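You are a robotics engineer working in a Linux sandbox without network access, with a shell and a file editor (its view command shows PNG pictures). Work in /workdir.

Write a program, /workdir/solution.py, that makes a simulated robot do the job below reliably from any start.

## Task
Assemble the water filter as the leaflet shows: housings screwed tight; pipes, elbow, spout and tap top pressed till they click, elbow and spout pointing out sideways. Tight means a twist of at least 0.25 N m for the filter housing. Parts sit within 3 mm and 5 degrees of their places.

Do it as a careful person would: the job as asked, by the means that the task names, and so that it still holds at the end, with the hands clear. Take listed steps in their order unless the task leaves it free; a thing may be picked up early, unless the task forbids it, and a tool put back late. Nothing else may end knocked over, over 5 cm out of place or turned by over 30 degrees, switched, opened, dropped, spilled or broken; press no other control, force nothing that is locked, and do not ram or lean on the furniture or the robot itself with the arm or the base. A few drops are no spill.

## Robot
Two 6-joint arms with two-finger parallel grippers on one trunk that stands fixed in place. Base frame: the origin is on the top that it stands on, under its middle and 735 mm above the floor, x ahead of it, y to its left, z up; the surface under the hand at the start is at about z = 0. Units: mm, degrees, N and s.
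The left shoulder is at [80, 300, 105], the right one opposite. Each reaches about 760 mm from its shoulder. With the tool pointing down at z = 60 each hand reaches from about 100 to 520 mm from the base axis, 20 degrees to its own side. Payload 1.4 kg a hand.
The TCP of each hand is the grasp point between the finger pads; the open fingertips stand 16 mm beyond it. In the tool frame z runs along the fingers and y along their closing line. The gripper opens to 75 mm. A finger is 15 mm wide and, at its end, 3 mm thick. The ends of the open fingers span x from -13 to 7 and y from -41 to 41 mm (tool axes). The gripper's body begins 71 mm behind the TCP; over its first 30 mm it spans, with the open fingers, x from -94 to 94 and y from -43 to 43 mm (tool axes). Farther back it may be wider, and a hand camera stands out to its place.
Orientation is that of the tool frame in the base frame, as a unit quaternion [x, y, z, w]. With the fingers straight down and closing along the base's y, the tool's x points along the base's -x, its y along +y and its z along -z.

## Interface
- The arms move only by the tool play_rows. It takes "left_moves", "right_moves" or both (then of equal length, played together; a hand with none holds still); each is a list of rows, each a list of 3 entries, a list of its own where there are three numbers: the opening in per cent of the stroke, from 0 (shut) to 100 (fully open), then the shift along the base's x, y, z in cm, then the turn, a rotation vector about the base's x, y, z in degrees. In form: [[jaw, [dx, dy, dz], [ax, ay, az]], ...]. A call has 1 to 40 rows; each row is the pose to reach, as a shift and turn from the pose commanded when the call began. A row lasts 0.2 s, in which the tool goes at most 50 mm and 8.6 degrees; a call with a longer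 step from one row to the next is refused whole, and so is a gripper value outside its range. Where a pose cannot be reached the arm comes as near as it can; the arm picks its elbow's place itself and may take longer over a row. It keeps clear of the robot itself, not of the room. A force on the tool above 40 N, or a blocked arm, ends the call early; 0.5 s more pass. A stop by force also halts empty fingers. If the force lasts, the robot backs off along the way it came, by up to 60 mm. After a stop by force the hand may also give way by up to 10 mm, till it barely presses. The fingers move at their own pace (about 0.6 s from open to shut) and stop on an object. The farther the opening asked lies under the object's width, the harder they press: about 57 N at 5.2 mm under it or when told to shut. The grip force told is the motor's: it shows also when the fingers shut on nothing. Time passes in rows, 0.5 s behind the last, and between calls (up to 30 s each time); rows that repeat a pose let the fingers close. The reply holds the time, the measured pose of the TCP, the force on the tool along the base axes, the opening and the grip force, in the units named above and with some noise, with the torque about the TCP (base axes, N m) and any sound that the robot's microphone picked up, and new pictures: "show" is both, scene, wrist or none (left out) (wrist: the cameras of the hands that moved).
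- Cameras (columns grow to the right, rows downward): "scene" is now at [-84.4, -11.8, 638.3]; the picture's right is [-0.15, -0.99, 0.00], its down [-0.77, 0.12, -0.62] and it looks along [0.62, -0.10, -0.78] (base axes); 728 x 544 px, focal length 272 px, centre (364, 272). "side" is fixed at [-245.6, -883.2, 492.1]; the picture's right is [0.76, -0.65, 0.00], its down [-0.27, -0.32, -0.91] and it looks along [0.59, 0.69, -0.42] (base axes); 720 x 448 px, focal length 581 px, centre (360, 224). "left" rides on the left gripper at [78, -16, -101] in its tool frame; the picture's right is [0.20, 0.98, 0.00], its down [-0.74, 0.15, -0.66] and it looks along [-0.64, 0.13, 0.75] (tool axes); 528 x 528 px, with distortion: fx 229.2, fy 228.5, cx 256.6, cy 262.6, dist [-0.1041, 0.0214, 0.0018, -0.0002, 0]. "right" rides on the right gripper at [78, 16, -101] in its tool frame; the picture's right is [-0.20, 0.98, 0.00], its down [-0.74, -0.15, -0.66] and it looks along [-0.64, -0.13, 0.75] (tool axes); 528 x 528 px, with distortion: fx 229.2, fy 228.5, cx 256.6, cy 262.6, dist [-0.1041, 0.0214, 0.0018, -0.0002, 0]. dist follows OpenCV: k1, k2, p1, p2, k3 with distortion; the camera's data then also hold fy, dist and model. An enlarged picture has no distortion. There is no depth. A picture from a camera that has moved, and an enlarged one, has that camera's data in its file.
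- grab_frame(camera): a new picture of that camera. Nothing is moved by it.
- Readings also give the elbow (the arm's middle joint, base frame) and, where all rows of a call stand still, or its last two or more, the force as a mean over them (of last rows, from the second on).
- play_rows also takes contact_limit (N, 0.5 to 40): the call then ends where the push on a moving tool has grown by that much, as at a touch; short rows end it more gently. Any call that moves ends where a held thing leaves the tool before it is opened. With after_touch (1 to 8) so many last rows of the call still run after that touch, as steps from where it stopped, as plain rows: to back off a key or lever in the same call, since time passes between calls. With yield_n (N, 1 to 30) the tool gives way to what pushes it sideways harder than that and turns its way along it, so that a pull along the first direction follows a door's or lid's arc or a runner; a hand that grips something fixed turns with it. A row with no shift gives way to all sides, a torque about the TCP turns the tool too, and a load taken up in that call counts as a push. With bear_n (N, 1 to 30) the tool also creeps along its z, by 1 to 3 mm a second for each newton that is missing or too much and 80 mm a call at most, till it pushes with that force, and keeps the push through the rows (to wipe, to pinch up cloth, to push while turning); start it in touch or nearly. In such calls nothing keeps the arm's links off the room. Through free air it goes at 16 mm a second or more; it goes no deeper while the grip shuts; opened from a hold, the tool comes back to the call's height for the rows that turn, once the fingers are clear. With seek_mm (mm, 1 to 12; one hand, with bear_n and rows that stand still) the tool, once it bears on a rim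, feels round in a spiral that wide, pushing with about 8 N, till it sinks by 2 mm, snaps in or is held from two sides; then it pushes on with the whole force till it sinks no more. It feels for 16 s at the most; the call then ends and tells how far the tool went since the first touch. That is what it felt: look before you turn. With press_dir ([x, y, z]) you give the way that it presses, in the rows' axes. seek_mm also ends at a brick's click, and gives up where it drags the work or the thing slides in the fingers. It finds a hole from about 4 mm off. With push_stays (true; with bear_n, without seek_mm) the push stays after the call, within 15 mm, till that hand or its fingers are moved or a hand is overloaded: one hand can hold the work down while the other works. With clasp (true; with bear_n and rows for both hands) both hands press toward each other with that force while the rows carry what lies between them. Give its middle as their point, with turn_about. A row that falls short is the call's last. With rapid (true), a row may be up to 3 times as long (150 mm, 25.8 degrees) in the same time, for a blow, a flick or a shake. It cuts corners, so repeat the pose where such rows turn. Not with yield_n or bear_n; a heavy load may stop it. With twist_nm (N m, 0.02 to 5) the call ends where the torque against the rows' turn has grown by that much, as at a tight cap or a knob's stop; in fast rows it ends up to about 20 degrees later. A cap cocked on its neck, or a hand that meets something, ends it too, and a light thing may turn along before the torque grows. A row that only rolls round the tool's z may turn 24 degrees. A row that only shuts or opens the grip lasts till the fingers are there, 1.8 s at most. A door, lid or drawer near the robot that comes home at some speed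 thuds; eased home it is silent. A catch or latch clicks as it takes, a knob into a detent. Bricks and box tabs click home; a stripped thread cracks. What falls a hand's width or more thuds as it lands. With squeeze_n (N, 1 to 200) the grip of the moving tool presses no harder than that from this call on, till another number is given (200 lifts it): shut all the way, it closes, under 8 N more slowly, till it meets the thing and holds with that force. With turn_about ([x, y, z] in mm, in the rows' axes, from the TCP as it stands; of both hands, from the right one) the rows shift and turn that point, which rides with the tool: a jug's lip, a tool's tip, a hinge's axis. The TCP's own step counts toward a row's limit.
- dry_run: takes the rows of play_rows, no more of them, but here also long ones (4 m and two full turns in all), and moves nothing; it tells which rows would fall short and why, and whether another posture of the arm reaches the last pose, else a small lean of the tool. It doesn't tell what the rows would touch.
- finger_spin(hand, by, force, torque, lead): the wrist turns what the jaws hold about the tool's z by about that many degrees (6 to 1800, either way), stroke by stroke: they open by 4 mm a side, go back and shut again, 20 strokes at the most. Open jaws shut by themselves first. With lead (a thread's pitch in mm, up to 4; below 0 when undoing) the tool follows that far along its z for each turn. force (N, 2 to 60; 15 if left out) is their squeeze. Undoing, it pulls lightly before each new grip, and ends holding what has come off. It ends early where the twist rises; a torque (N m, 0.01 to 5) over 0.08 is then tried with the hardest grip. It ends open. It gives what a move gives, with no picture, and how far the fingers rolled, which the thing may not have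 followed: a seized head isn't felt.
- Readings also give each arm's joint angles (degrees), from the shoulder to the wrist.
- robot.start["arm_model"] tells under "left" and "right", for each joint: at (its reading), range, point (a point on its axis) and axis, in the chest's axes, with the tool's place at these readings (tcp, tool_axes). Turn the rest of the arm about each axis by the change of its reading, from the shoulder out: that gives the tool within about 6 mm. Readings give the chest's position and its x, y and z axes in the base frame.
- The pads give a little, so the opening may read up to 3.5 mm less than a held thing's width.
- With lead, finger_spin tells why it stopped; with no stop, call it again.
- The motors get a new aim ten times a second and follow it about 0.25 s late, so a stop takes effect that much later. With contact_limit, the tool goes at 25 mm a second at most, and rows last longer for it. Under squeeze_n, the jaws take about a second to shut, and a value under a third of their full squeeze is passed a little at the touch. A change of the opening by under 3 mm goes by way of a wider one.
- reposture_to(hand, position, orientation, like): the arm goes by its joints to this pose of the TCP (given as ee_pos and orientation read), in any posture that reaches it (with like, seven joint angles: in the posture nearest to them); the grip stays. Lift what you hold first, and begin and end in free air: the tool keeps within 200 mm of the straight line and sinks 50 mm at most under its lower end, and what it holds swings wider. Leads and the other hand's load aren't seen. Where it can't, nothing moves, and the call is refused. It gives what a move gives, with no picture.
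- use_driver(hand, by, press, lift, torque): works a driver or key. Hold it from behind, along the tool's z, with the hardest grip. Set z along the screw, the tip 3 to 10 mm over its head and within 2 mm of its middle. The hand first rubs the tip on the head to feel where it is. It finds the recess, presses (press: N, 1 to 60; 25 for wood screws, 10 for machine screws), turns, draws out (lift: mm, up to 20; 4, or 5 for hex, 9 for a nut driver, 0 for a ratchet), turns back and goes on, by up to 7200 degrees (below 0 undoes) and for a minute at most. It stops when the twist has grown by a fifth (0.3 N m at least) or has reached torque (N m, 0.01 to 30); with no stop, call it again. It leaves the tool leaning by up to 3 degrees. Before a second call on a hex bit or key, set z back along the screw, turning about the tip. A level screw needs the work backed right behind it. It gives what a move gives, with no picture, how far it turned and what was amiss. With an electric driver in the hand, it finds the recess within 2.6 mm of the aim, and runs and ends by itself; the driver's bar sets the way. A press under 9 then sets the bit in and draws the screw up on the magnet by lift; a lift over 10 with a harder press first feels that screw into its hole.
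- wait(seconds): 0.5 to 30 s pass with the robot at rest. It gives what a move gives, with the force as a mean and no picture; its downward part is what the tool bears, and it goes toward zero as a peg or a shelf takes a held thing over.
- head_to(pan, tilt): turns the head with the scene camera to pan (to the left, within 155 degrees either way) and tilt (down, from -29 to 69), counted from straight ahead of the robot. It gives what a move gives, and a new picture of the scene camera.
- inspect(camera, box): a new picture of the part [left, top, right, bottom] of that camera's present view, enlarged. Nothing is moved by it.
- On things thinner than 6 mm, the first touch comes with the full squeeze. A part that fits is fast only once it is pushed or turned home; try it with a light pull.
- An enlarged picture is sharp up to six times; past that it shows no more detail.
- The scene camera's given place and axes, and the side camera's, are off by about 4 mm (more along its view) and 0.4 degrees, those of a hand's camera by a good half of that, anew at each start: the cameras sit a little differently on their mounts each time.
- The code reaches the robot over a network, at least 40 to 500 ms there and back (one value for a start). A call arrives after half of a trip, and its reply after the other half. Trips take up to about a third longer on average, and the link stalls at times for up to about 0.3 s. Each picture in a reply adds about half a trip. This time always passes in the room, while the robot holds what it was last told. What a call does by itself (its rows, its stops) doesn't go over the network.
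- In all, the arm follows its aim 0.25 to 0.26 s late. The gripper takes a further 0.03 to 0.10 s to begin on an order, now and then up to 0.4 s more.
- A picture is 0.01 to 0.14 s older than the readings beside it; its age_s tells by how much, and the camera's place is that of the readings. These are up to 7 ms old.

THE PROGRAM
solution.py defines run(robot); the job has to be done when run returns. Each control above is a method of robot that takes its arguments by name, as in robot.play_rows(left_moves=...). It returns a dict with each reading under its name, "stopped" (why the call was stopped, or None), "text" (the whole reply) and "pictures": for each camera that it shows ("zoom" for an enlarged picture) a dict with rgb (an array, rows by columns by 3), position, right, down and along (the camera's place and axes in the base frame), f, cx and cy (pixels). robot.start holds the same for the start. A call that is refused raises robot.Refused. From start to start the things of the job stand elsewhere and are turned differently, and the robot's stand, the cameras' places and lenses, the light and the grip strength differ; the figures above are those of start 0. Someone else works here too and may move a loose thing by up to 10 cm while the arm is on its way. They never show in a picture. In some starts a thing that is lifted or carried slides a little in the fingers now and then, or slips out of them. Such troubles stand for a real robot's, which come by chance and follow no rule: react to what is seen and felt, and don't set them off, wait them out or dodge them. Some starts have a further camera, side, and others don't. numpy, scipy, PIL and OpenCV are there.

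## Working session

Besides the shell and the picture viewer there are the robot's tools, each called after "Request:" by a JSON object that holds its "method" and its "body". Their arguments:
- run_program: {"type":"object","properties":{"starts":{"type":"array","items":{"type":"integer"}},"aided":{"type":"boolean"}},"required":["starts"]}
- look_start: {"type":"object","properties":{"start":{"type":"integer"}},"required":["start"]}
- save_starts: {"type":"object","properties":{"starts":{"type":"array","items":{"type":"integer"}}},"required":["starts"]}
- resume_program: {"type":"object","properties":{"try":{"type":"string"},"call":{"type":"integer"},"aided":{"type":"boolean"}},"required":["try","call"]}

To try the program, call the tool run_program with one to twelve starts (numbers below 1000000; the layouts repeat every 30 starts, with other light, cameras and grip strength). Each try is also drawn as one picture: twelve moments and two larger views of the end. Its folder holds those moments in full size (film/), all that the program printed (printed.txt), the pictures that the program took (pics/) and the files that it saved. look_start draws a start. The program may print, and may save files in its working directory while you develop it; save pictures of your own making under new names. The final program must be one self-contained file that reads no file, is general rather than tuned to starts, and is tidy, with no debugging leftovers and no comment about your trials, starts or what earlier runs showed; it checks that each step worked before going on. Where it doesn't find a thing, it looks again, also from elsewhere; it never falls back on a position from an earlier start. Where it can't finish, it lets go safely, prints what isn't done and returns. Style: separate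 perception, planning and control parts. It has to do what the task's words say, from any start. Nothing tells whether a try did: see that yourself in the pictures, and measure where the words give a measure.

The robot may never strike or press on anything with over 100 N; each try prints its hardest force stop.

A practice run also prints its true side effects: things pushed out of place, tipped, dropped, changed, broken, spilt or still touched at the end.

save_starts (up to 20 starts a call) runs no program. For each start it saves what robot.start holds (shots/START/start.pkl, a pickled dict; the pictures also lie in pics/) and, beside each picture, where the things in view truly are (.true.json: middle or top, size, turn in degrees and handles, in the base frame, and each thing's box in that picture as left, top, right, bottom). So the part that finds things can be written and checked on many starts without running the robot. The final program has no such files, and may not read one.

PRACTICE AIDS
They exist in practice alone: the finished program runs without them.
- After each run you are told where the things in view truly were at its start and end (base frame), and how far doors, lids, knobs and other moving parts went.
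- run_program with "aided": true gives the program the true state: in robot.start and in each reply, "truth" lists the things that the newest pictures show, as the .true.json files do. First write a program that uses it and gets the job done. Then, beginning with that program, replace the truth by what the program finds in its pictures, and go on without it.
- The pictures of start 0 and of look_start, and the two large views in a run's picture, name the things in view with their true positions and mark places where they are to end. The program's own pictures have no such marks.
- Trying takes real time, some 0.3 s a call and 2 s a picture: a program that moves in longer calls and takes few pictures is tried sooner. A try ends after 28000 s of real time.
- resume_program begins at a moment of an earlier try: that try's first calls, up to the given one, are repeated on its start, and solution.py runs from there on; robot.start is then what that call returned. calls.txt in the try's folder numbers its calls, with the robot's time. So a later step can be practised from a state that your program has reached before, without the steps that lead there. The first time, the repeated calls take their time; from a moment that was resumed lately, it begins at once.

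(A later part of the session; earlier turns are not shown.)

```bash
cd /workdir; cat src/s85_hands.py
```

```text
from s80_eyes import *  #DEV

# ======================================================================================
# CONTROL, THE SKILLS: moving about, taking, seating, pressing and screwing.
# ======================================================================================

# Where a part is tried, one try after the other: millimetres away from the hand's camera, and across.
TRIES = np.array([(0.0, 0.0)] * 3 + [(1.6, 0.0), (-1.6, 0.0), (0.0, 1.4), (0.0, -1.4)])


class Misfit(Trouble):
    """A part does not go into its place the way it is held."""


class Hands:
    """Both arms at work. One part at most is held: held is the part, grip its pose in the camera's frame,
    place where it is being seated, in the frame of the base or else of the board's holders."""

    def __init__(self, robot):
        self.calibration, self.random = Calibration(), np.random.default_rng(0)
        self.arms = {hand: Arm(robot, hand, self.calibration) for hand in HANDS}
        self.eyes = Eyes(robot, self.arms, self.calibration)
        self.sightings = dict.fromkeys(HANDS, 0)
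        self.held = self.holder = self.grip = self.width = self.back = self.place = self.on_base = self.slack = None

    @property
    def world(self):
        return self.eyes.world

    # ---- moving about ----

    def pathfinder(self, arm, opening=None):
        load = apply(self.grip_in_tool(), self.held.kind.hull) if arm is self.holder else np.zeros((0, 3))
        opening = arm.width if opening is None else max(opening, arm.width)
        carried = [] if self.holder in (None, arm) else [self.held.kind.body.moved(self.held_pose())]
        around = Surroundings(self.world, self.arms, arm.hand, more=carried, other_joints=self.arms[other(arm.hand)].q)
        return Pathfinder(around, opening, load, self.random)

    def go_to_any(self, arm, postures, opening=None):
        """Moves an arm through free air to the first of some postures that has a free way. Returns whether any has."""
        pathfinder = self.pathfinder(arm, opening)
        path = next(filter(None, (pathfinder.path(arm.q, q) for q in postures[:4])), None)
        if path is not None:
            arm.travel(path, opening)
        return path is not None

    def go(self, arm, q, opening=None):
        """Moves an arm to a posture, if need be by way of the parked one, where the fingers can be set freely."""
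        self.make_way(arm)
        if not self.go_to_any(arm, [q], opening):
            log("   by way of parking")  #DEV
            self.park(arm)
            arm.grip(opening)
            if not self.go_to_any(arm, [q], opening):
                raise Trouble(f"there is no free way for the {arm.hand} arm")

    def make_way(self, arm):
        self.park(self.arms[other(arm.hand)])

    def park(self, arm):
        if np.abs(arm.q - PARKED).max() > 4 * DEG:
            if not self.go_to_any(arm, [PARKED]):
                arm.slide(lifted(arm.tool, 30.0 * EZ))
                if not self.go_to_any(arm, [PARKED]):
                    raise Trouble(f"there is no free way back for the {arm.hand} arm")
            arm.synchronise(PARKED)

    def rise(self):
        """From the starting posture to the parked one, before anything is known of the table."""
        for arm in self.arms.values():
            raised = arm.q.copy()
            raised[1] = -15 * DEG
            arm.travel([raised, PARKED])
            arm.synchronise(PARKED)

    def view_base(self, arm):
        """Looks at the base from the posture that teaches the most about it and about the arm."""
        world, hand = self.world, arm.hand
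        self.make_way(arm)
        aim = apply(world.base, np.array([self.random.uniform(-60, 60), 0.0, 20.0]))
        distances = (270, 360) if self.sightings[hand] < 2 else (220, 330)
        postures = self.pathfinder(arm).viewpoints(aim, distances, world.screens(base=False), 40.0)[0][:30]
        costs = [np.linalg.slogdet(self.calibration.expect(hand, (q, np.zeros(6)), aim)[1])[1] + 1.5 * np.abs(q - arm.q).max()
                 for q in postures]
        self.sightings[hand] += 1
        if self.go_to_any(arm, postures[np.argsort(costs)]) and not self.eyes.sight_base(arm, self.eyes.wrist_view(arm)):
            self.sightings[hand] -= 0.75
            raise Trouble("the base is not where it was")

    def calibrate(self, arm):
        """Gets an arm ready for work: the other one out of its way, and its own errors known."""
        self.make_way(arm)
        while not self.is_calibrated(arm):
            self.view_base(arm)

    def is_calibrated(self, arm):
        return self.sightings[arm.hand] >= 6

    def nearest_arm(self, point):
        return min(self.arms.values(), key=lambda arm: norm(ARM_FOOT[arm.hand] - point) - 150.0 * self.is_calibrated(arm))

    def view_from_elsewhere(self, arm, part, earlier):
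        """Brings the hand's camera to where it sees a part from another side than from some earlier places.
        Returns whether there is such a place."""
        self.calibrate(arm)
        for distances in ((130 + 0.6 * part.kind.shape.reach, 220), (190, 330)):
            postures, eyes = self.pathfinder(arm).viewpoints(part.middle, distances, self.world.screens([part]), 30.0)
            novelty = np.min([angle_between(eyes - part.middle, eye - part.middle) for eye in earlier], 0)
            costs = 0.3 * np.abs(postures - arm.q).max(1) - np.minimum(novelty, 50 * DEG)
            if self.go_to_any(arm, postures[np.argsort(costs)]):
                return True
        return False

    def examine(self, arm, part, at_hand=False):
        """Looks at a loose part from close by, and from further sides till it shows clearly. at_hand: the first look
        is from where the hand is. Returns whether the part is there; if not, it is struck off."""
        eyes, looks = [arm.eye], []
        for count in range(3):
            if (count or not at_hand) and not self.view_from_elsewhere(arm, part, eyes):
                break
            eyes.append(arm.eye)
            looks += filter(None, [self.eyes.sight_part(arm, part)])
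            if looks and (looks[-1][0] > 0.95 or sum(not clarity for clarity, _ in looks) == 2):
                break
        clarity, T = max(looks, key=lambda look: look[0], default=(1.0 - part.doubt, part.T))
        log("   examined", part.kind.name, [c for c, _ in looks], "moved", apply(T, part.kind.shape.middle) - part.middle, part.kind.apart(T, part.T)[1] / DEG)  #DEV
        if clarity < 0.95 and 2 * sum(not clarity for clarity, _ in looks) > len(looks):
            self.world.refute(part)
            return False
        part.T, part.doubt = T, CLEAR if clarity > 0.95 else UNCLEAR
        return True

    def witnesses(self, kind, T, penalty, by_head, arms):
        """Enlarged views of a part at a socket, aligned with that socket: from the head, then from some free arms.
        penalty: for a camera's place, by how much it is the wrong one; from 1 on it is of no use."""
        world, eyes = self.world, self.eyes
        middle, radius = apply(T, 0.8 * kind.shape.middle), max(80.0, kind.shape.reach + 30.0)
        holder = eyes.close_screens(self.holder) if self.holder else []
        screens = holder + world.screens([part for part in world.standing() if part.kind is kind])
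        cost = lambda eye: penalty(eye) + hidden_cost(kind, T, eye, screens)
        aligned = lambda view: eyes.align(view, world.over_base(T[:3, 3]), T[:3, 3], [kind.shape.opaque.moved(T).grown(2.0)])
        log("   head cost", cost(eyes.head.eye))  #DEV
        if by_head and cost(eyes.head.eye) < 0.7:
            view = eyes.scene_zoom(middle + 0.7 * radius * np.array(list(itertools.product((-1, 1), repeat=3))))
            view.screens = holder or view.screens
            if aligned(view):
                yield view
        for arm in filter(self.is_calibrated, arms):
            postures, places = self.pathfinder(arm).viewpoints(middle, (radius + 130.0, 420.0), [], 25.0)
            costs = np.array([cost(eye) for eye in places[:50]])
            order = np.argsort(costs + 0.12 * np.abs(postures[:50] - arm.q).max(1))
            log("   hand costs", np.sort(costs)[:4])  #DEV
            if self.go_to_any(arm, postures[order[costs[order] < 1.0]]):
                view = eyes.wrist_view(arm, middle, radius)
                view.screens = eyes.finger_screens(arm) + holder
                self.park(arm)
                if aligned(view):
                    yield view

    def verify(self, kinds):
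        """Examines the faint sightings of some kinds."""
        for part in self.world.loose():
            if part.doubt == UNCHECKED and part.kind in kinds:
                self.examine(self.nearest_arm(part.middle), part)

    def search(self, survey, kinds, found):
        """Looks with the hands' cameras where the head sees badly, till parts of some kinds are found."""
        self.verify(kinds)
        while not found() and survey.worth_while():
            aim = survey.next_aim()
            arm = self.nearest_arm(aim)
            self.calibrate(arm)
            postures, eyes = self.pathfinder(arm).viewpoints(aim, (200, 300), [], 50.0)
            if self.go_to_any(arm, postures[survey.best_eyes(aim, eyes[:25])]):
                view = self.eyes.wrist_view(arm, aim, 170.0)
                survey.seen(view)
                known = list(self.world.parts)
                Finder([view], self.world, survey.on_base).add_missing()
                for part in self.world.loose():
                    part.doubt = part.doubt if part in known else UNCHECKED
                log("  search", aim, "missing", [k.name for k in missing_parts(self.world, CLEAR)], show("search", view, [Outline(view, p.kind.shape, p.T, self.world.screens([p]), 6) for p in self.world.loose()]), now())  #DEV
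                self.verify(kinds)

    # ---- taking and leaving ----

    def grip_in_tool(self):
        return self.calibration.mount(self.holder.hand) @ self.grip

    def held_pose(self):
        return self.holder.camera_frame @ self.grip

    def tool_for(self, T):
        """The tool's pose that brings the held part to T."""
        return T @ inverse(self.grip_in_tool())

    def holding(self):
        return self.holder.hand, inverse(self.grip_in_tool()), self.width, self.back

    def approach(self, part, leg, place):
        """Looks at the part from close by and plans anew, till the hand stands before the grasp of the plan."""
        for _ in range(4):
            arm = self.arms[leg.hand]
            self.calibrate(arm)
            stand_off = leg.source @ leg.T @ shift(z=-leg.back)
            log("  leg", leg.hand, leg.cost, "final" if leg.final else "stop", "tilt", round(angle_between(stand_off[:3, 2], -EZ) / DEG), ">", round(angle_between((leg.target @ leg.T)[:3, 2], -EZ) / DEG), "w", leg.width, "at", part.middle, now())  #DEV
            with self.shunning(leg.source @ leg.T):
                self.go(arm, arm.joints_for(stand_off), float(opening_for(leg.width)))
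            before = arm.q
            if not self.examine(arm, part, at_hand=True):
                raise Trouble(f"the {part.kind.name} is not where it was")
            routers = (Router(self.world, self.arms, part, place, favour=(arm.hand, before), slack=leg.slack + more) for more in (0.0, 1.5))
            leg = next(filter(None, (router.best() for router in routers)), None)
            if leg is None:
                raise Trouble(f"the {part.kind.name} cannot be brought to its place")
            blind = np.abs(arm.q - before).max() > 1.0 * DEG
            if leg.hand == arm.hand and (blind or row_load(arm.tool, leg.source @ leg.T @ shift(z=-leg.back)) < 2.2):
                break
        return leg

    @contextlib.contextmanager
    def shunning(self, tool):
        """If what is done within goes wrong, later plans keep away from this pose of the tool."""
        try:
            yield
        except Trouble:
            self.world.shunned.append(tool)
            raise

    def reach(self, arm, grasp, back, opening):
        """Puts the open fingers round a thing."""
        grasp, brushing = Surroundings(self.world, self.arms, arm.hand).above_floor(grasp, opening)
        stand_off = grasp @ shift(z=-back)
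        if row_load(arm.tool, stand_off) > 0.3 or abs(opening - arm.opening) > 2.0:
            self.go(arm, arm.joints_for(stand_off), opening)
        miss = arm.home_in(grasp, -back * grasp[:3, 2], not brushing)
        if 1.8 < norm(miss[:3]) < 7.0 and not brushing:
            miss = arm.glide(grasp, -10.0 * grasp[:3, 2])
        if norm(miss[:2]) > 4.5 or abs(miss[2]) > (7.0 if brushing else 4.5):
            arm.slide(stand_off)
            raise Trouble("the fingers met something on their way")

    def close(self, arm, width, back):
        """Shuts the fingers on a thing of a known width."""
        opening = arm.opening
        arm.grip(0.0)
        log("   gripped", arm.width, "of", width)  #DEV
        if not -4.5 < arm.width - width < 3.0:
            arm.grip(opening)
            arm.slide(arm.tool @ shift(z=-back))
            raise Trouble("the fingers did not close on the part")

    def pick(self, part, leg):
        arm = self.arms[leg.hand]
        part.misses += 1
        with self.shunning(leg.source @ leg.T):
            self.reach(arm, leg.source @ leg.T, leg.back, float(opening_for(leg.width)))
            self.close(arm, leg.width, leg.back)
            grip = inverse(arm.tool) @ leg.source
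            grip[1, 3] = inverse(leg.T)[1, 3]
            self.held, self.holder, self.width, self.back, part.held = part, arm, leg.width, leg.back, True
            self.grip, arm.heard, arm.payload = inverse(self.calibration.mount(arm.hand)) @ grip, [], part.kind.weight
            arm.slide(lifted(arm.tool, leg.lift), 90.0)
            self.look_at_held(FRESH_GRIP)
        part.misses, part.doubt = 0, CLEAR

    def check_held(self):
        """Gives the held part up for lost if the fingers have shut on nothing."""
        if self.held is not None and self.holder.width < 0.4 * self.width:
            log("  LOST", self.held.kind.name, self.holder.width)  #DEV
            self.world.parts.remove(self.held)
            self.forget_held()
        return self.held is not None

    def forget_held(self):
        self.held.held, self.holder.payload = False, 0.0
        self.held = self.holder = self.place = None

    def look_at_held(self, looseness, radius=None):
        arm, kind = self.holder, self.held.kind
        if not self.check_held():
            raise Trouble(f"the {kind.name} has slipped out of the fingers")
        centre = apply(self.held_pose(), kind.shape.middle * (0.5 if radius else 1.0))
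        view = self.eyes.wrist_view(arm, centre, radius or kind.shape.reach + 20.0)
        grip = self.eyes.sight_held(arm, view, kind, self.grip, looseness)
        if grip is None:
            raise Trouble(f"the {kind.name} is not to be seen in the fingers")
        self.grip = grip
        return view

    def seems_held(self, looseness):
        """Looks at the held part. Returns whether it was seen."""
        with contextlib.suppress(Trouble):
            return self.look_at_held(looseness) is not None
        return False

    def let_go(self):
        arm, part = self.holder, self.held
        snapped = part.place is not None and part.kind.finish == "click"
        if snapped:
            self.push(3.0, 0.0)
        else:
            arm.relax()
        part.T = self.held_pose()
        part.T = self.world.settled(part) if part.place is None else self.world.base @ part.place
        self.forget_held()
        arm.grip(float(opening_for(self.width)))
        arm.slide(arm.tool @ shift(z=-self.back), 90.0)
        if snapped and not arm.clicked():
            part.place = None
            raise Trouble(f"the {part.kind.name} has come loose again")

    def put_down(self, leg):
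        arm = self.holder
        self.go(arm, arm.joints_for(self.tool_for(lifted(leg.target, leg.rise))))
        if not self.seems_held(FRESH_GRIP) and self.held is None:
            raise Trouble("the part has slipped out of the fingers")
        around = Surroundings(self.world, self.arms, arm.hand)
        arm.home_in(around.above_floor(self.tool_for(leg.target), opening_for(self.width))[0], 0.7 * leg.rise, False)
        self.let_go()

    # ---- seating ----

    @property
    def fixture(self):
        return self.world.fixture(self.on_base)

    def offset(self):
        """Where the held part's mouth is, from its place and in the fixture's axes."""
        return apply(inverse(self.fixture), self.held_pose()[:3, 3]) - self.place[:3, 3]

    def over_place(self, height, aside=np.zeros(3)):
        return self.tool_for(self.fixture @ lifted(self.place, aside + height * EZ))

    def hover(self, height, run_up, aside=np.zeros(3)):
        """Brings the held part exactly over its place."""
        for allowed in (3.0, 3.0, 6.0):
            if norm(self.holder.glide(self.over_place(height, aside), run_up * EZ)[:3]) < allowed:
                return
        raise Trouble(f"the {self.held.kind.name} does not come to stand over its place")

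    def cross_check(self, view, by_head, by_hand):
        """One camera tells distances poorly: fits the held part again, with a second view besides the hand's own."""
        kind, T, free = self.held.kind, self.held_pose(), self.arms[other(self.holder.hand)]
        same_side = lambda eye: ramp(angle_between(eye - T[:3, 3], view.eye - T[:3, 3]), 50 * DEG, 18 * DEG)
        for second in self.witnesses(kind, T, same_side, by_head, [free] * by_hand):
            grip = self.eyes.sight_held_twice(self.holder, [view, second], kind, self.grip)
            if grip is not None:
                self.grip = grip
                return self.check_way_in()

    def look_at_place(self, looseness):
        """Sees the held part and its place in one picture, which it returns."""
        world, kind = self.world, self.held.kind
        view = self.look_at_held(looseness, 85.0)
        screens = [kind.shape.opaque.moved(self.held_pose())]
        if not self.eyes.sight_fixture(self.holder, view, self.on_base, screens):
            raise Trouble(f"the place for the {kind.name} is not to be seen")
        for below in world.standing() if kind is GUIDE else ():
            if below.kind in CARTRIDGES and below.place is not None and norm((below.place - self.place)[:2, 3]) < 5.0:
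                share, T = self.eyes.sight_near(view, below, (1.2, 1.2, 0.6), 0.5, screens=screens)
                top = apply(inverse(world.base) @ T, 90.5 * EZ)
                log("   support", share, top - below.place[:3, 3], show("support", view, [Outline(view, below.kind.shape, T, screens)]))  #DEV
                if share > 0.3:
                    self.place = pose(self.place[:3, :3], top)
        log("  at", self.offset())  #DEV
        self.check_way_in()
        return view

    def check_way_in(self):
        """Makes sure that the part, as it now lies in the fingers, can still go straight into its place."""
        kind, arm = self.held.kind, self.holder
        around = Surroundings(self.world, self.arms, arm.hand, slack=max(3.0, self.slack + 1.0))
        lowest = 0.0 if kind.finish == "click" else kind.drop
        tools = np.array([self.over_place(height) for height in (lowest, kind.entry + 13.0)])
        if (around.solve(tools)[1].min() < 2.0 * DEG or around.hand_gaps(tools, self.width).min() < -0.5
                or norm(difference(tools[0], arm.tool)[3:]) > 40 * DEG):
            raise Trouble(f"the {kind.name} has moved in the fingers")

    def seat(self, leg):
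        """Lowers the held part into a place; at the end of its route, a part that clicks is pressed home."""
        arm, kind = self.holder, self.held.kind
        upright = kind.twins[-1] if leg.target[2, 2] < 0 else np.eye(4)
        self.on_base, self.slack = self.world.over_base(leg.target[:3, 3]), leg.slack
        self.place, self.grip = inverse(self.fixture) @ leg.target @ upright, self.grip @ upright
        # A spare socket may stand higher than the part's own.
        entry = kind.entry + (3.0 if self.on_base and not leg.final else 0.0)
        self.go(arm, arm.joints_for(self.over_place(kind.hover + entry - kind.entry)))
        self.look_at_place(FRESH_GRIP)
        away = unit((self.place[:3, 3] - apply(inverse(self.fixture), arm.eye)) * (1.0, 1.0, 0.0))
        asides = TRIES @ np.array([away, np.cross(EZ, away)])
        if kind is HOUSING:
            self.pass_cartridge(3.5 * asides[2:])
        for count, aside in enumerate(asides):
            self.hover(entry + 5.0, 8.0, aside)
            view = self.look_at_place(KNOWN_GRIP)
            self.cross_check(view, by_head=count == 1 or (kind.finish == "click" and count != 2),
                             by_hand=count in (1, 2) or (leg.final and kind in POINTERS))
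            arm.glide(self.over_place(kind.entry - 3.5, aside), (entry - kind.entry + 9.0) * EZ, free=False)
            self.calibration.loosen_base((0.7, 0.7, 0.2), (0.1, 0.1, 0.2))
            log("  entered", self.offset(), "of", kind.entry)  #DEV
            for _ in range(2):
                astray = (aside - self.offset()) * (1.0, 1.0, 0.0)
                if self.offset()[2] > kind.entry - 2.5 and norm(astray) < 4.0:
                    self.push(3.5, 1.0, astray)
            entered = self.offset()[2] < kind.entry - 2.5 and norm(self.offset()[:2]) < 6.0
            if entered and (self.press() if leg.final and kind.finish == "click" else self.sink()):
                return
            self.withdraw(entry + 11.0)
        raise Misfit(f"the {kind.name} does not go in")

    def pass_cartridge(self, asides):
        """Lowers the held housing over its cartridge. If it lands on top, it is tried a little aside."""
        for aside in asides:
            self.hover(HOUSING.hover - 3.0, 5.0, aside)
            self.holder.slide(self.over_place(78.0, aside))
            log("  passing", self.offset())  #DEV
            if self.offset()[2] < 90.0:
                return self.holder.slide(self.over_place(HOUSING.entry + 14.0, 0.5 * aside))
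            self.withdraw(HOUSING.hover + 3.0)
            self.look_at_place(FRESH_GRIP)
        raise Misfit("the housing does not go over its cartridge")

    def withdraw(self, height):
        """Takes the held part straight up to a height over its place."""
        self.holder.relax()
        self.holder.slide(lifted(self.holder.tool, (height - self.offset()[2]) * self.fixture[:3, 2]))

    def lower(self, height):
        if self.offset()[2] > height + 1.5:
            self.holder.slide(lifted(self.holder.tool, (height - self.offset()[2]) * self.fixture[:3, 2]), 25.0)
            log("  down", self.offset())  #DEV

    def push(self, force, depth, aside=np.zeros(3)):
        """Pushes the held part down with a force, following it by a depth, and sideways by a small shift.
        Returns how far it sank."""
        down, aside = -self.fixture[:3, 2], self.fixture[:3, :3] @ aside
        load, step = force * down + aside * min(1.0, 1.5 / (norm(aside) + 1e-9)), depth * down + aside
        step = self.holder.bear(np.r_[load, 0, 0, 0], self.held_pose()[:3, 3], np.r_[step, 0, 0, 0])
        log("  push", force, self.offset(), "read", np.array(self.holder.reply[self.holder.hand + "_wrist_force"]), self.holder.width)  #DEV
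        return step[:3] @ down

    def sink(self):
        """Takes a part that has entered its place as far down as it goes easily. Returns whether that is far enough."""
        kind = self.held.kind
        self.lower({HOUSING: kind.drop - 2.0, GUIDE: 1.0}.get(kind, kind.drop - 0.5 if kind.finish else 0.0))
        for _ in range(8):
            if self.offset()[2] < kind.drop + (-1.0 if kind is HOUSING else 1.0) or self.push(3.0 if kind is SPOUT else 5.0, 1.5) < 0.5:
                break
        return self.offset()[2] < kind.drop + 1.0

    def press(self):
        """Presses a part that has entered its place. Returns whether it clicked."""
        self.lower(1.0)
        for force in (5.0, 9.0, 14.0, 20.0, 26.0):
            astray = norm(self.offset()[:2]) > 7.0 or self.offset()[2] < -7.0
            if not self.holder.clicked() and not astray:
                self.push(force, np.clip(self.offset()[2], 0.5, 2.0))
        return self.holder.clicked()

    # ---- screwing ----

    def screw(self, part):
        """Turns a housing clockwise, stroke by stroke, till it is tight."""
        stroke = Stroke(self.world, self.arms, part)
        if stroke.cost >= NEVER:
            raise Trouble("no hand can turn the housing")
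        arm = self.arms[stroke.hand]
        log("  stroke", stroke.hand, stroke.cost, stroke.angle / DEG, "tilt", angle_between(stroke.T[:3, 2], -EZ) / DEG, "z", stroke.T[2, 3])  #DEV
        self.calibrate(arm)
        self.go(arm, arm.joints_for(part.T @ stroke.T @ shift(z=-stroke.back)), FULL_OPENING)
        if not self.eyes.sight_base(arm, self.eyes.wrist_view(arm, part.middle, 110.0)):
            self.view_base(arm)
            self.go(arm, arm.joints_for(part.T @ stroke.T @ shift(z=-stroke.back)), FULL_OPENING)
        frame, full = part.T, THREAD_TURNS * 2 * math.pi
        with self.shunning(frame @ stroke.T):
            self.reach(arm, frame @ stroke.T, stroke.back, FULL_OPENING)
            stalls = 0
            # Short of the thread's end, one firm stroke may be the arm's own friction: it takes three in a row.
            while stalls < (1 if part.wound > full - 8.0 * DEG else 3) and part.wound < 1.4 * full:
                self.close(arm, stroke.width, stroke.back)
                start = arm.tool
                firm, angle = self.wind(arm, frame, stroke.angle, full - part.wound)
                stalls = firm * (1 + stalls * (angle < 10.0 * DEG))
                part.wound += angle
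                frame = recentred(frame, start, arm.tool)
                log("  wound", part.wound / DEG, firm, "axis", frame[:3, 3] - part.T[:3, 3], now())  #DEV
                arm.grip(FULL_OPENING)
                arm.follow(frame @ turn(2, np.linspace(-angle, 0.0, 3 + int(abs(angle) / (7 * DEG)))[1:]) @ stroke.T)
            self.calibration.loosen_base((3.0, 3.0, 0.3), (0.2, 0.2, 1.5))
            part.finished = stalls > 0 and part.wound > 0.85 * full
            arm.slide(frame @ stroke.T @ shift(z=-stroke.back), 90.0)
            if not stalls:
                part.place, part.wound = None, 0.0
            if not part.finished:
                raise Trouble("the housing jams before it is down" if stalls else "the housing does not take the thread")
        self.view_base(arm)

    def wind(self, arm, frame, stroke, to_go):
        """Turns the gripped housing piece by piece, each from where the hand has truly got to, so as not to drag
        the base. to_go: the turn after which it should grow tight. Returns whether it is firm, and the turn made."""
        start, point, axis = arm.tool, apply(frame, 100.0 * EZ), frame[:3, 2]
        turned = lambda: -difference(arm.tool, start)[3:] @ axis
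        for _ in range(20):
            before = turned()
            piece = min(stroke - before, np.clip(to_go - before - 10 * DEG, 14 * DEG, 42 * DEG))
            if piece < 4 * DEG:
                break
            angles = np.linspace(0.0, piece, 5 + int(piece / (14 * DEG)))[1:]
            moves = frame @ turn(2, -angles) @ shift(z=-THREAD_PITCH * angles / (2 * math.pi)) @ inverse(frame)
            try:
                arm.follow(moves @ arm.tool, twist_nm=0.3)
                resisted = turned() < before + piece - 1.5 * DEG
                log("   turn", turned() / DEG, "lag", (before + piece - turned()) / DEG, np.array(arm.reply[arm.hand + "_ft_torque"]), arm.width)  #DEV
            except Stopped:
                resisted = True
            if resisted and self.stands_twist(arm, point, axis):
                return True, turned()
        return False, turned()

    def stands_twist(self, arm, point, axis):
        """Twists the gripped housing ever harder, to over twice what tight means. Returns whether it holds."""
        for twist in (0.3, 0.45, 0.6):
            step = arm.bear(np.r_[0, 0, 0, -twist * axis], point, np.r_[0, 0, 0, -0.3 * DEG * axis])
            log("   twist", twist, step[:3], step[3:] / DEG, np.array(arm.reply[arm.hand + "_ft_torque"]), arm.width)  #DEV
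        arm.relax()
        return -step[3:] @ axis < 1.6 * DEG
```

```bash
cd /workdir; L=runs/022_start57/log.txt; awk '/STEP 14/,/STEP 15/' $L | cut -c1-190 | grep -vE "^\s+(base |align|head cost|hand costs|sight|part |fixture)" | head -170
```

```text
STEP 14 elbow [call 568 t 1220 cpu 68 mem 320]
  leg right 27.14 stop tilt 12 > 12 w 38.00 at [478.9 -214.1 18.3] [call 570 t 1228 cpu 71 mem 320]
   look prior 0.81 75.92 ((0.81 75.65))
   examined elbow (1.48) moved [-0.38 2.21 0.45] 0.92
   glide [-1.18 0.47 3.74] dq [0.05 -0.60 0.18 -0.20 0.05 0.08]
   glide [0.67 0.14 0.22] dq [0.02 -0.38 0.59 0.75 -0.10 0.06]
   gripped 36.60 of 38.00
   held 0.69 [-0.12 -0.32 0.22] [-0.25 0.73 0.42] #152
  onward 23.52 stop [192.8 5.30 7.35] [-0.08 -1.00 0.00]
   held 0.52 [0.35 0.26 -0.37] [0.99 -0.02 -0.40] #153
   glide [-1.70 0.20 -0.63] dq [0.33 0.36 -0.32 -0.50 -0.26 0.38]
   glide [0.89 0.28 1.25] dq [0.05 0.21 -0.60 -0.58 -0.36 -0.15]
  leg right 17.26 stop tilt 45 > 45 w 34.00 at [175.9 -6.43 6.62] [call 584 t 1264 cpu 79 mem 320]
   look prior 0.63 44.97 ((0.63 46.23) (0.63 43.63))
   examined elbow (1.14) moved [1.66 3.30 0.29] 1.55
   glide [1.73 -1.03 -0.79] dq [0.39 -0.09 0.40 0.53 0.39 0.42]
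   glide [-1.72 -2.42 2.50] dq [-0.35 -0.99 -0.19 -1.56 -0.52 -0.06]
   gripped 31.90 of 34.00
   slipped? (0.33 0.33 0.27 0.26 0.21 0.13 0.12 0.14)
   held 0.33 [-1.09 0.11 -0.18] [0.87 -0.77 0.86] #155
  onward 14.12 stop [356.2 -116.3 12.0] [0.00 0.00 1.00]
   held 0.67 [-1.43 -0.68 -0.47] [-3.97 0.28 3.60] #156
  at [-2.14 0.18 22.6]
 TROUBLE the elbow has moved in the fingers [call 594 t 1294 cpu 84 mem 320]
   tiles #158
survey (tap[203,-357,11]0.73 spou[388,-243,22]0.49 trim[388,-401,6]0.73) missing ()
   slipped? (0.38 0.38 0.32 0.32 0.27 0.26 0.26 0.29)
   held 0.38 [0.90 -0.16 0.81] [0.98 -0.52 -0.10] #166
  onward 18.38 stop [356.4 -241.1 12.5] [0.00 -0.00 1.00]
   held 0.68 [-0.38 0.13 -0.51] [-0.54 0.47 0.19] #167
  at [1.55 -1.36 24.7]
   glide [-0.24 -1.32 -1.23] dq [0.06 0.33 -0.39 -0.39 0.49 0.20]
   held 0.68 [-0.09 0.13 -0.04] [-0.08 0.02 0.00] #169
  at [-0.48 -1.66 15.2]
   TWICE elbow 0.67 0.64 along -1.19 [-0.11 0.16 1.17] [-0.13 -0.26 0.19] #171
   glide [0.35 0.29 -0.89] dq [-0.02 0.10 0.11 0.25 -0.07 -0.28]
  entered [0.28 0.36 6.85] of 11.20
  down [1.01 -0.13 3.71]
  leg left 6.88 final tilt 52 > 53 w 14.80 at [365.7 -241.7 31.1] [call 622 t 1343 cpu 90 mem 320]
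   look prior 0.42 11.79 ()
   socketed #173
   look prior 0.44 19.93 ((0.79 64.75) (0.47 23.21))
   socketed #175
   examined elbow (0.77 1.43) moved [5.60 0.04 -2.38] 14.18
   glide [0.49 -1.36 5.29] dq [0.02 -0.54 -0.26 0.57 0.20 0.22]
   glide [0.29 2.30 -0.54] dq [0.13 -0.05 0.10 0.67 0.19 -0.07]
   glide [-0.44 0.93 -0.05] dq [-0.01 -0.29 -0.53 -0.18 -0.07 -0.12]
   gripped 13.50 of 14.80
   held 0.57 [-0.71 -0.40 0.23] [-0.30 2.70 0.75] #176
  onward 4.87 final [475.6 184.6 45.8] [0.01 -0.00 1.00]
   held 0.72 [-0.09 -0.03 1.27] [0.11 -0.99 -0.07] #177
  at [-3.59 2.25 24.7]
   glide [0.75 -0.55 -2.85] dq [-0.25 0.55 -0.69 -1.01 -0.72 0.09]
   held 0.67 [0.14 0.11 0.08] [-0.13 0.27 0.12] #178
  at [0.12 -0.42 12.5]
   TWICE elbow 0.58 0.52 along -2.34 [2.16 -0.92 0.12] [0.10 -0.08 -7.38] #180
 TROUBLE the elbow has moved in the fingers [call 641 t 1391 cpu 93 mem 320]
   tiles #181
survey (tap[203,-357,11]0.73 spou[388,-243,22]0.49 trim[388,-401,6]0.73) missing ()
   held 0.70 [-0.47 0.49 0.51] [-0.02 0.77 -0.57] #189
  onward 16.31 stop [191.6 165.3 43.0] [0.01 -0.01 1.00]
   held 0.57 [0.85 -0.35 1.11] [0.29 0.02 -0.36] #190
  at [-7.69 -0.74 35.7]
   glide [-0.78 -1.68 -2.71] dq [-0.02 0.65 0.15 0.40 -0.32 0.94]
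   glide [-0.39 -0.50 -1.42] dq [0.03 0.22 0.11 0.21 -0.22 0.27]
   slipped? (0.43 0.43 0.38 0.38)
   held 0.43 [-1.27 -0.07 -0.52] [0.08 -0.34 -0.08] #193
  at [0.62 1.62 17.9]
   TEXT 663 (left hand out of reach, approached as far as the arm can: row 4 (row 4: the arm would meet the robot's body; short by 6.0 mm and 1.0 degrees))
 TROUBLE the left arm fell short of a pose [call 664 t 1419 cpu 98 mem 320]
   tiles #195
survey (tap[203,-357,11]0.73 spou[388,-243,22]0.49 trim[388,-401,6]0.73) missing ()
   held 0.65 [1.38 0.77 0.09] [-1.13 0.58 0.70] #203
  anyhow 2.07
  onward 2.07 stop [160.1 7.60 4.48] [-0.67 -0.36 0.65]
   held 0.75 [-0.99 -0.60 -0.34] [0.42 -0.41 -0.55] #204
   glide [3.04 0.33 3.50] dq [0.17 -0.62 -0.33 -0.39 -0.25 0.90]
   glide [-0.25 0.01 -1.02] dq [-0.05 -0.23 0.56 0.78 -0.12 -0.25]
  leg right 29.80 stop tilt 23 > 67 w 34.00 at [175.1 -6.04 6.62] [call 690 t 1462 cpu 104 mem 320]
   look prior 0.85 78.85 ((0.60 35.37) (0.40 13.77))
   examined elbow (1.55) moved [4.08 5.54 -0.38] 1.19
   glide [1.09 0.58 -0.48] dq [0.02 -0.05 0.01 0.30 -0.26 0.22]
   glide [-0.28 0.59 0.40] dq [-0.02 0.16 -0.20 -0.20 0.29 -0.04]
   gripped 32.30 of 34.00
   held 0.68 [0.72 0.04 -1.12] [1.84 0.63 0.42] #206
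  onward 19.15 stop [188.8 164.3 41.4] [0.01 -0.00 1.00]
   held 0.66 [-0.77 0.25 0.28] [0.46 -0.60 -0.01] #207
  at [0.89 -1.37 27.8]
   glide [-1.83 -0.21 -1.21] dq [0.10 -0.02 0.09 -0.20 0.22 0.06]
   held 0.60 [0.03 -0.02 0.09] [0.05 0.16 -0.01] #209
  at [1.36 0.18 17.9]
   glide [0.79 3.17 6.00] dq [0.02 -0.14 -0.43 0.56 -0.23 -0.02]
  entered [-0.31 -3.88 14.1] of 11.20
  push 3.50 [-2.20 -1.70 13.8] read [1.90 7.60 -1.40] 32.30
  push 3.50 [-1.86 -1.67 13.5] read [2.90 3.90 1.50] 32.30
   glide [-0.77 1.24 0.01] dq [-0.04 0.09 -0.29 -0.28 0.57 -0.19]
   held 0.62 [0.11 0.02 -0.07] [0.04 0.43 -0.05] #211
  at [1.21 -2.41 19.1]
   glide [0.92 3.64 5.70] dq [0.02 0.00 -0.51 0.66 -0.26 -0.06]
  entered [-0.38 -4.36 13.8] of 11.20
   glide [-1.14 0.64 -0.75] dq [0.17 0.19 0.03 0.29 -0.23 -0.05]
   held 0.63 [-0.23 0.15 -0.09] [-0.02 0.26 0.07] #213
  at [-0.66 -2.74 18.0]
   glide [0.95 2.72 6.42] dq [0.00 -0.26 -0.31 0.66 -0.22 -0.09]
  entered [-0.59 -3.47 14.5] of 11.20
  push 3.50 [-0.68 1.69 13.7] read [0.70 5.40 2.70] 32.20
  push 3.50 [-0.48 -1.69 13.7] read [-0.50 -4.50 2.40] 32.20
   glide [0.51 0.47 -0.41] dq [-0.01 0.20 -0.29 -0.28 -0.17 0.19]
   held 0.62 [0.29 -0.09 0.23] [0.14 0.33 -0.11] #215
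  at [-1.97 -3.09 18.4]
   glide [1.55 1.37 5.63] dq [-0.08 -0.38 0.01 0.81 -0.19 0.04]
  entered [-2.22 -3.64 13.7] of 11.20
  push 3.50 [-1.64 1.54 13.1] read [2.50 -1.30 0.70] 32.20
  push 3.50 [-1.28 -0.28 13.3] read [-0.50 -8.10 1.30] 32.20
   glide [0.48 -0.31 -0.81] dq [-0.07 0.06 -0.07 -0.24 0.10 -0.06]
   held 0.64 [-0.04 0.25 -0.07] [-0.06 -0.56 0.06] #217
  at [0.12 0.80 18.3]
   glide [0.50 0.15 4.81] dq [-0.01 -0.56 0.07 0.25 -0.12 -0.16]
  entered [0.23 0.80 12.7] of 11.20
  push 3.50 [0.99 9.76 -0.69] read [1.20 -2.10 3.20] 32.20
   glide [0.30 -0.44 0.02] dq [-0.02 -0.05 -0.03 -0.21 -0.07 0.07]
   held 0.63 [-0.16 -0.32 -0.04] [0.24 -0.13 -0.18] #219
  at [0.42 -0.07 19.0]
   glide [0.76 1.64 5.84] dq [0.00 -0.40 -0.02 0.76 -0.17 -0.19]
  entered [0.60 -3.03 13.9] of 11.20
  push 3.50 [-0.89 7.00 6.02] read [0.50 4.10 -0.10] 32.20
   glide [0.43 -0.10 1.34] dq [-0.04 -0.16 -0.04 -0.06 0.02 -0.09]
   held 0.60 [0.11 0.02 0.01] [-0.01 -0.12 0.05] #221
  at [-1.12 0.57 20.4]
   glide [0.69 2.70 5.34] dq [-0.01 -0.18 -0.05 1.13 -0.10 -0.02]
  entered [-1.44 -2.75 13.5] of 11.20
  push 3.50 [-2.56 12.8 -0.79] read [-0.20 2.40 3.60] 32.20
 TROUBLE the elbow does not go in [call 743 t 1561 cpu 116 mem 320]
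 TROUBLE the base is not to be seen [call 756 t 1569 cpu 118 mem 320]
   slipped? (0.33 0.33 0.27 0.27 0.24 0.24 0.24 0.25)
   held 0.33 [-0.09 0.42 0.99] [-0.91 -1.28 0.48] #223
  onward 7.00 stop [285.5 -430.4 7.35] [-0.08 -1.00 0.00]
   held 0.78 [0.37 -0.59 -1.46] [1.48 0.64 0.45] #224
   glide [0.50 -0.07 -1.25] dq [-0.08 0.26 0.13 0.48 -0.23 -0.33]
   glide [0.26 1.08 1.12] dq [-0.10 -0.43 0.06 -0.04 0.22 -0.01]
  leg right 25.79 stop tilt 38 > 52 w 34.00 at [294.9 -410.0 6.62] [call 764 t 1592 cpu 123 mem 320]
   look prior 0.79 69.22 ((0.79 69.18))
   examined elbow (1.44) moved [-0.10 -2.55 0.38] 0.24
   glide [-0.29 0.36 0.16] dq [-0.04 -0.11 0.07 -0.01 0.04 0.07]
   glide [0.57 1.81 2.85] dq [-0.34 -0.19 -0.50 -0.91 -0.05 -0.12]
   gripped 31.80 of 34.00
   slipped? (0.32 0.32 0.27 0.28 0.23 0.21 0.13 0.22)
   held 0.32 [-0.05 -0.35 -1.42] [1.15 0.06 -0.95] #226
  onward 22.11 stop [359.8 -309.0 12.7] [0.00 -0.00 1.00]
   held 0.63 [-0.75 -1.28 -0.84] [-5.23 -1.77 6.56] #227
  at [-1.83 -1.84 24.5]
   glide [-0.94 -0.80 -0.29] dq [0.14 -0.01 -0.03 -0.24 -0.22 0.36]
   held 0.64 [-0.45 0.32 -0.04] [-0.56 0.78 0.34] #229
  at [-0.14 -1.35 15.9]
   TWICE elbow 0.63 0.65 along -0.83 [-1.09 0.03 0.81] [-0.49 1.70 -1.73] #231
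   glide [1.68 0.26 6.23] dq [0.09 -0.40 -0.14 -0.46 1.32 0.03]
  entered [2.37 1.00 14.1] of 11.20
  push 3.50 [-0.84 -0.10 13.3] read [3.10 0.30 4.50] 31.80
  push 3.50 [1.88 -0.60 13.6] read [-5.70 4.90 3.40] 31.80
   glide [0.56 0.31 0.77] dq [-0.07 -0.12 -0.03 0.05 0.07 -0.19]
   held 0.63 [0.15 -0.04 0.37] [0.09 0.14 -0.49] #232
  at [0.88 0.10 17.1]
   TWICE elbow 0.64 0.67 along 0.55 [0.20 -0.13 -0.52] [0.07 -0.15 -0.33] #234
   glide [2.01 0.66 5.79] dq [0.03 -0.32 -0.07 -0.26 1.39 -0.20]
  entered [2.69 1.49 13.7] of 11.20
  push 3.50 [-0.20 0.59 12.8] read [1.30 2.20 4.80] 31.80
  push 3.50 [1.81 -1.65 12.7] read [-1.40 3.50 5.90] 31.80
   glide [-0.39 0.28 -1.40] dq [-0.02 -0.15 0.46 0.76 -0.10 -0.13]
   held 0.66 [-0.04 -0.15 -0.01] [0.06 0.03 -0.27] #235
  at [-0.07 0.10 14.2]
```

```bash
cd /workdir; K='STEP|  leg |onward|TROUBLE|FAILED|LOST|TURNED|TEXT|anyhow|blocker|burden|TRUTH|SITS'; awk '/STEP 14/,/STEP 15/' runs/022_start57/log.txt | grep -E "$K" | cut -c1-170 | tail -14; echo ======39;  awk '/STEP 14/,/STEP 15/' runs/022_start39/log.txt | grep -E "$K|entered|TWICE" | cut -c1-170; echo =====36; awk '/STEP 15/,/END/' runs/022_start36/log.txt | grep -E "$K|entered" | cut -c1-200
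```

```text
  onward 7.00 stop [285.5 -430.4 7.35] [-0.08 -1.00 0.00]
  leg right 25.79 stop tilt 38 > 52 w 34.00 at [294.9 -410.0 6.62] [call 764 t 1592 cpu 123 mem 320]
  onward 22.11 stop [359.8 -309.0 12.7] [0.00 -0.00 1.00]
 TROUBLE the elbow does not come to stand over its place [call 811 t 1688 cpu 136 mem 320]
 TROUBLE the base is not to be seen [call 825 t 1701 cpu 137 mem 320]
  onward 22.15 stop [356.2 -241.3 12.0] [-0.00 0.00 1.00]
 TROUBLE the elbow has moved in the fingers [call 829 t 1722 cpu 146 mem 320]
 TROUBLE the base is not to be seen [call 843 t 1737 cpu 147 mem 320]
  anyhow 9.30
  onward 9.30 stop [360.0 494.9 18.2] [0.30 -1.16 0.55]
FAILED 14
  anyhow 9.30
   TEXT 851 (heard: thud, thud, thud, thud)
STEP 15 trim ring [call 854 t 1769 cpu 149 mem 320]
======39
STEP 14 elbow [call 614 t 1288 cpu 71 mem 325]
  leg right 25.73 stop tilt 4 > 4 w 38.00 at [309.5 -464.5 6.33] [call 614 t 1288 cpu 74 mem 325]
  onward 22.48 stop [331.2 -523.7 7.35] [-0.08 1.00 0.00]
  leg right 16.22 stop tilt 45 > 45 w 34.00 at [308.9 -523.7 6.62] [call 630 t 1339 cpu 83 mem 325]
  onward 12.51 stop [355.3 -337.4 12.0] [0.00 0.00 1.00]
  entered [-0.15 -0.10 6.65] of 11.20
  leg right 3.30 final tilt 38 > 37 w 14.80 at [364.7 -336.6 31.9] [call 646 t 1384 cpu 94 mem 325]
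  onward 1.28 final [89.1 15.1 39.5] [-0.02 -0.01 1.00]
   TWICE elbow 0.46 0.24 along -2.47 [1.84 -1.38 0.95] [-0.23 0.11 3.25] #190
  entered [-1.05 0.42 8.74] of 11.20
   TEXT 667 (heard: snap)
  TURNED elbow 0.55 0.96 -0.48 -11.68 #191
  TURNED elbow 0.43 0.91 0.15 -11.87 #192
  TURNED elbow 0.58 0.98 0.20 -11.73 #193
 TROUBLE the elbow does not sit in its place [call 681 t 1466 cpu 99 mem 325]
  leg right 3.30 final tilt 37 > 37 w 14.80 at [80.4 20.3 58.1] [call 692 t 1468 cpu 99 mem 325]
   TEXT 697 (heard: pop)
  onward 1.04 final [87.5 13.4 39.1] [-0.03 -0.01 1.00]
 TROUBLE the place for the elbow is not to be seen [call 701 t 1488 cpu 101 mem 325]
  onward 6.02 final [87.5 13.4 39.1] [-0.03 -0.01 1.00]
 TROUBLE the place for the elbow is not to be seen [call 717 t 1507 cpu 102 mem 325]
  anyhow 1.84
  onward 1.84 stop [445.4 -321.5 17.4] [-0.31 0.88 0.36]
  leg right 26.71 stop tilt 45 > 45 w 34.00 at [445.6 -340.4 18.6] [call 740 t 1541 cpu 107 mem 325]
  onward 26.20 stop [356.1 -252.2 11.6] [-0.00 0.00 1.00]
  entered [0.91 0.26 7.82] of 11.20
  leg right 22.54 stop tilt 0 > 2 w 14.80 at [346.0 -251.9 31.1] [call 756 t 1584 cpu 119 mem 325]
  onward 2.37 final [87.5 13.7 38.9] [-0.03 -0.01 1.00]
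 TROUBLE the place for the elbow is not to be seen [call 766 t 1610 cpu 124 mem 325]
  onward 20.38 stop [365.1 -49.2 47.9] [-0.02 -0.02 1.00]
  entered [1.49 0.90 9.81] of 11.20
  leg right 7.98 final tilt 68 > 67 w 14.80 at [358.8 -41.0 66.7] [call 789 t 1645 cpu 130 mem 325]
  onward 5.24 final [86.8 13.7 39.3] [-0.03 -0.02 1.00]
 TROUBLE the place for the elbow is not to be seen [call 799 t 1666 cpu 131 mem 325]
  onward 10.27 final [86.8 13.7 39.3] [-0.03 -0.02 1.00]
 TROUBLE the place for the elbow is not to be seen [call 815 t 1689 cpu 132 mem 325]
  anyhow 1.98
  onward 1.98 stop [440.7 -362.6 16.5] [-0.60 -0.55 0.58]
  leg right 25.58 stop tilt 45 > 45 w 34.00 at [445.7 -343.3 18.6] [call 838 t 1721 cpu 137 mem 325]
  onward 22.30 stop [357.9 -404.2 12.6] [0.00 -0.00 1.00]
   TWICE elbow 0.68 0.71 along -2.12 [0.21 -0.48 2.06] [0.29 0.13 0.27] #290
  entered [1.76 1.83 13.6] of 11.20
   TWICE elbow 0.63 0.70 along -0.38 [0.07 -0.45 0.30] [-0.30 0.01 0.07] #293
  entered [3.37 1.19 13.4] of 11.20
   TWICE elbow 0.72 0.69 along 0.30 [0.33 0.43 -0.26] [0.45 -0.58 -0.51] #296
  entered [2.45 0.28 13.0] of 11.20
   TWICE elbow 0.70 0.75 along -1.14 [-0.05 -0.31 1.12] [0.21 0.40 0.45] #299
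  entered [1.20 2.67 13.5] of 11.20
FAILED 14
STEP 15 trim ring [call 892 t 1836 cpu 150 mem 325]
=====36
STEP 15 trim ring [call 664 t 1486 cpu 134 mem 319]
  leg right 1.68 final tilt 0 > 1 w 40.00 at [392.5 -386.9 17.8] [call 664 t 1486 cpu 134 mem 319]
 TROUBLE the trim ring is not where it was [call 668 t 1494 cpu 135 mem 319]
 TROUBLE the base is not to be seen [call 681 t 1500 cpu 136 mem 319]
 TROUBLE the base is not to be seen [call 690 t 1500 cpu 137 mem 319]
 TROUBLE the base is not to be seen [call 701 t 1506 cpu 138 mem 319]
 TROUBLE the base is not to be seen [call 710 t 1506 cpu 139 mem 319]
 TROUBLE the base is not to be seen [call 721 t 1512 cpu 140 mem 319]
 TROUBLE the base is not to be seen [call 730 t 1512 cpu 142 mem 319]
 TROUBLE the base is not to be seen [call 741 t 1519 cpu 144 mem 319]
 TROUBLE the base is not to be seen [call 750 t 1519 cpu 145 mem 319]
 TROUBLE the base is not to be seen [call 761 t 1526 cpu 147 mem 319]
 TROUBLE the base is not to be seen [call 770 t 1526 cpu 148 mem 319]
 TROUBLE the base is not to be seen [call 781 t 1534 cpu 150 mem 319]
 TROUBLE the base is not to be seen [call 790 t 1534 cpu 151 mem 319]
 TROUBLE the base is not to be seen [call 801 t 1540 cpu 152 mem 319]
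 TROUBLE the base is not to be seen [call 810 t 1540 cpu 154 mem 319]
 TROUBLE the base is not to be seen [call 821 t 1547 cpu 155 mem 319]
 TROUBLE the base is not to be seen [call 830 t 1547 cpu 156 mem 319]
 TROUBLE the base is not to be seen [call 841 t 1554 cpu 157 mem 319]
 TROUBLE the base is not to be seen [call 850 t 1554 cpu 158 mem 319]
 TROUBLE the base is not to be seen [call 861 t 1560 cpu 159 mem 319]
 TROUBLE the base is not to be seen [call 870 t 1560 cpu 160 mem 319]
 TROUBLE the base is not to be seen [call 881 t 1566 cpu 161 mem 319]
 TROUBLE the base is not to be seen [call 890 t 1566 cpu 162 mem 319]
 TROUBLE the base is not to be seen [call 901 t 1572 cpu 163 mem 319]
 TROUBLE the base is not to be seen [call 910 t 1572 cpu 165 mem 319]
 TROUBLE the base is not to be seen [call 921 t 1578 cpu 166 mem 319]
 TROUBLE the base is not to be seen [call 930 t 1578 cpu 167 mem 319]
 TROUBLE the base is not to be seen [call 941 t 1584 cpu 168 mem 319]
FAILED 15
STEP 16 spout [call 941 t 1584 cpu 168 mem 319]
 TROUBLE the base is not to be seen [call 950 t 1584 cpu 169 mem 319]
 TROUBLE the base is not to be seen [call 961 t 1591 cpu 170 mem 319]
 TROUBLE the base is not to be seen [call 970 t 1591 cpu 171 mem 319]
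 TROUBLE the base is not to be seen [call 981 t 1597 cpu 173 mem 319]
 TROUBLE the base is not to be seen [call 990 t 1597 cpu 174 mem 319]
 TROUBLE the base is not to be seen [call 1001 t 1604 cpu 175 mem 319]
 TROUBLE the base is not to be seen [call 1010 t 1604 cpu 176 mem 319]
 TROUBLE the base is not to be seen [call 1021 t 1610 cpu 177 mem 319]
 TROUBLE the base is not to be seen [call 1030 t 1610 cpu 178 mem 319]
 TROUBLE the base is not to be seen [call 1041 t 1616 cpu 179 mem 319]
 TROUBLE the base is not to be seen [call 1050 t 1616 cpu 180 mem 319]
 TROUBLE the base is not to be seen [call 1061 t 1622 cpu 182 mem 319]
 TROUBLE the base is not to be seen [call 1070 t 1622 cpu 183 mem 319]
 TROUBLE the base is not to be seen [call 1081 t 1629 cpu 184 mem 319]
 TROUBLE the base is not to be seen [call 1090 t 1629 cpu 185 mem 319]
 TROUBLE the base is not to be seen [call 1101 t 1635 cpu 186 mem 319]
 TROUBLE the base is not to be seen [call 1110 t 1635 cpu 187 mem 319]
 TROUBLE the base is not to be seen [call 1121 t 1641 cpu 188 mem 319]
 TROUBLE the base is not to be seen [call 1130 t 1641 cpu 189 mem 319]
 TROUBLE the base is not to be seen [call 1141 t 1647 cpu 190 mem 319]
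 TROUBLE the base is not to be seen [call 1150 t 1647 cpu 192 mem 319]
 TROUBLE the base is not to be seen [call 1161 t 1654 cpu 193 mem 319]
 TROUBLE the base is not to be seen [call 1170 t 1654 cpu 194 mem 319]
 TROUBLE the base is not to be seen [call 1181 t 1660 cpu 195 mem 319]
 TROUBLE the base is not to be seen [call 1190 t 1660 cpu 196 mem 319]
 TROUBLE the base is not to be seen [call 1201 t 1666 cpu 197 mem 319]
 TROUBLE the base is not to be seen [call 1210 t 1666 cpu 198 mem 319]
 TROUBLE the base is not to be seen [call 1221 t 1672 cpu 199 mem 319]
FAILED 16
STEP 17 tap top [call 1221 t 1672 cpu 199 mem 319]
  leg right 1.12 final tilt 0 > 1 w 32.00 at [377.7 -211.4 22.4] [call 1221 t 1672 cpu 199 mem 319]
 TROUBLE the tap top is not where it was [call 1227 t 1688 cpu 200 mem 319]
  leg right 1.12 final tilt 0 > 1 w 32.00 at [401.8 -238.1 22.5] [call 1240 t 1697 cpu 213 mem 325]
  onward 0.00 final [152.1 -24.5 46.0] [0.02 0.00 1.00]
  entered [0.11 0.36 11.8] of 13.90
   TEXT 1255 (heard: snap)
```

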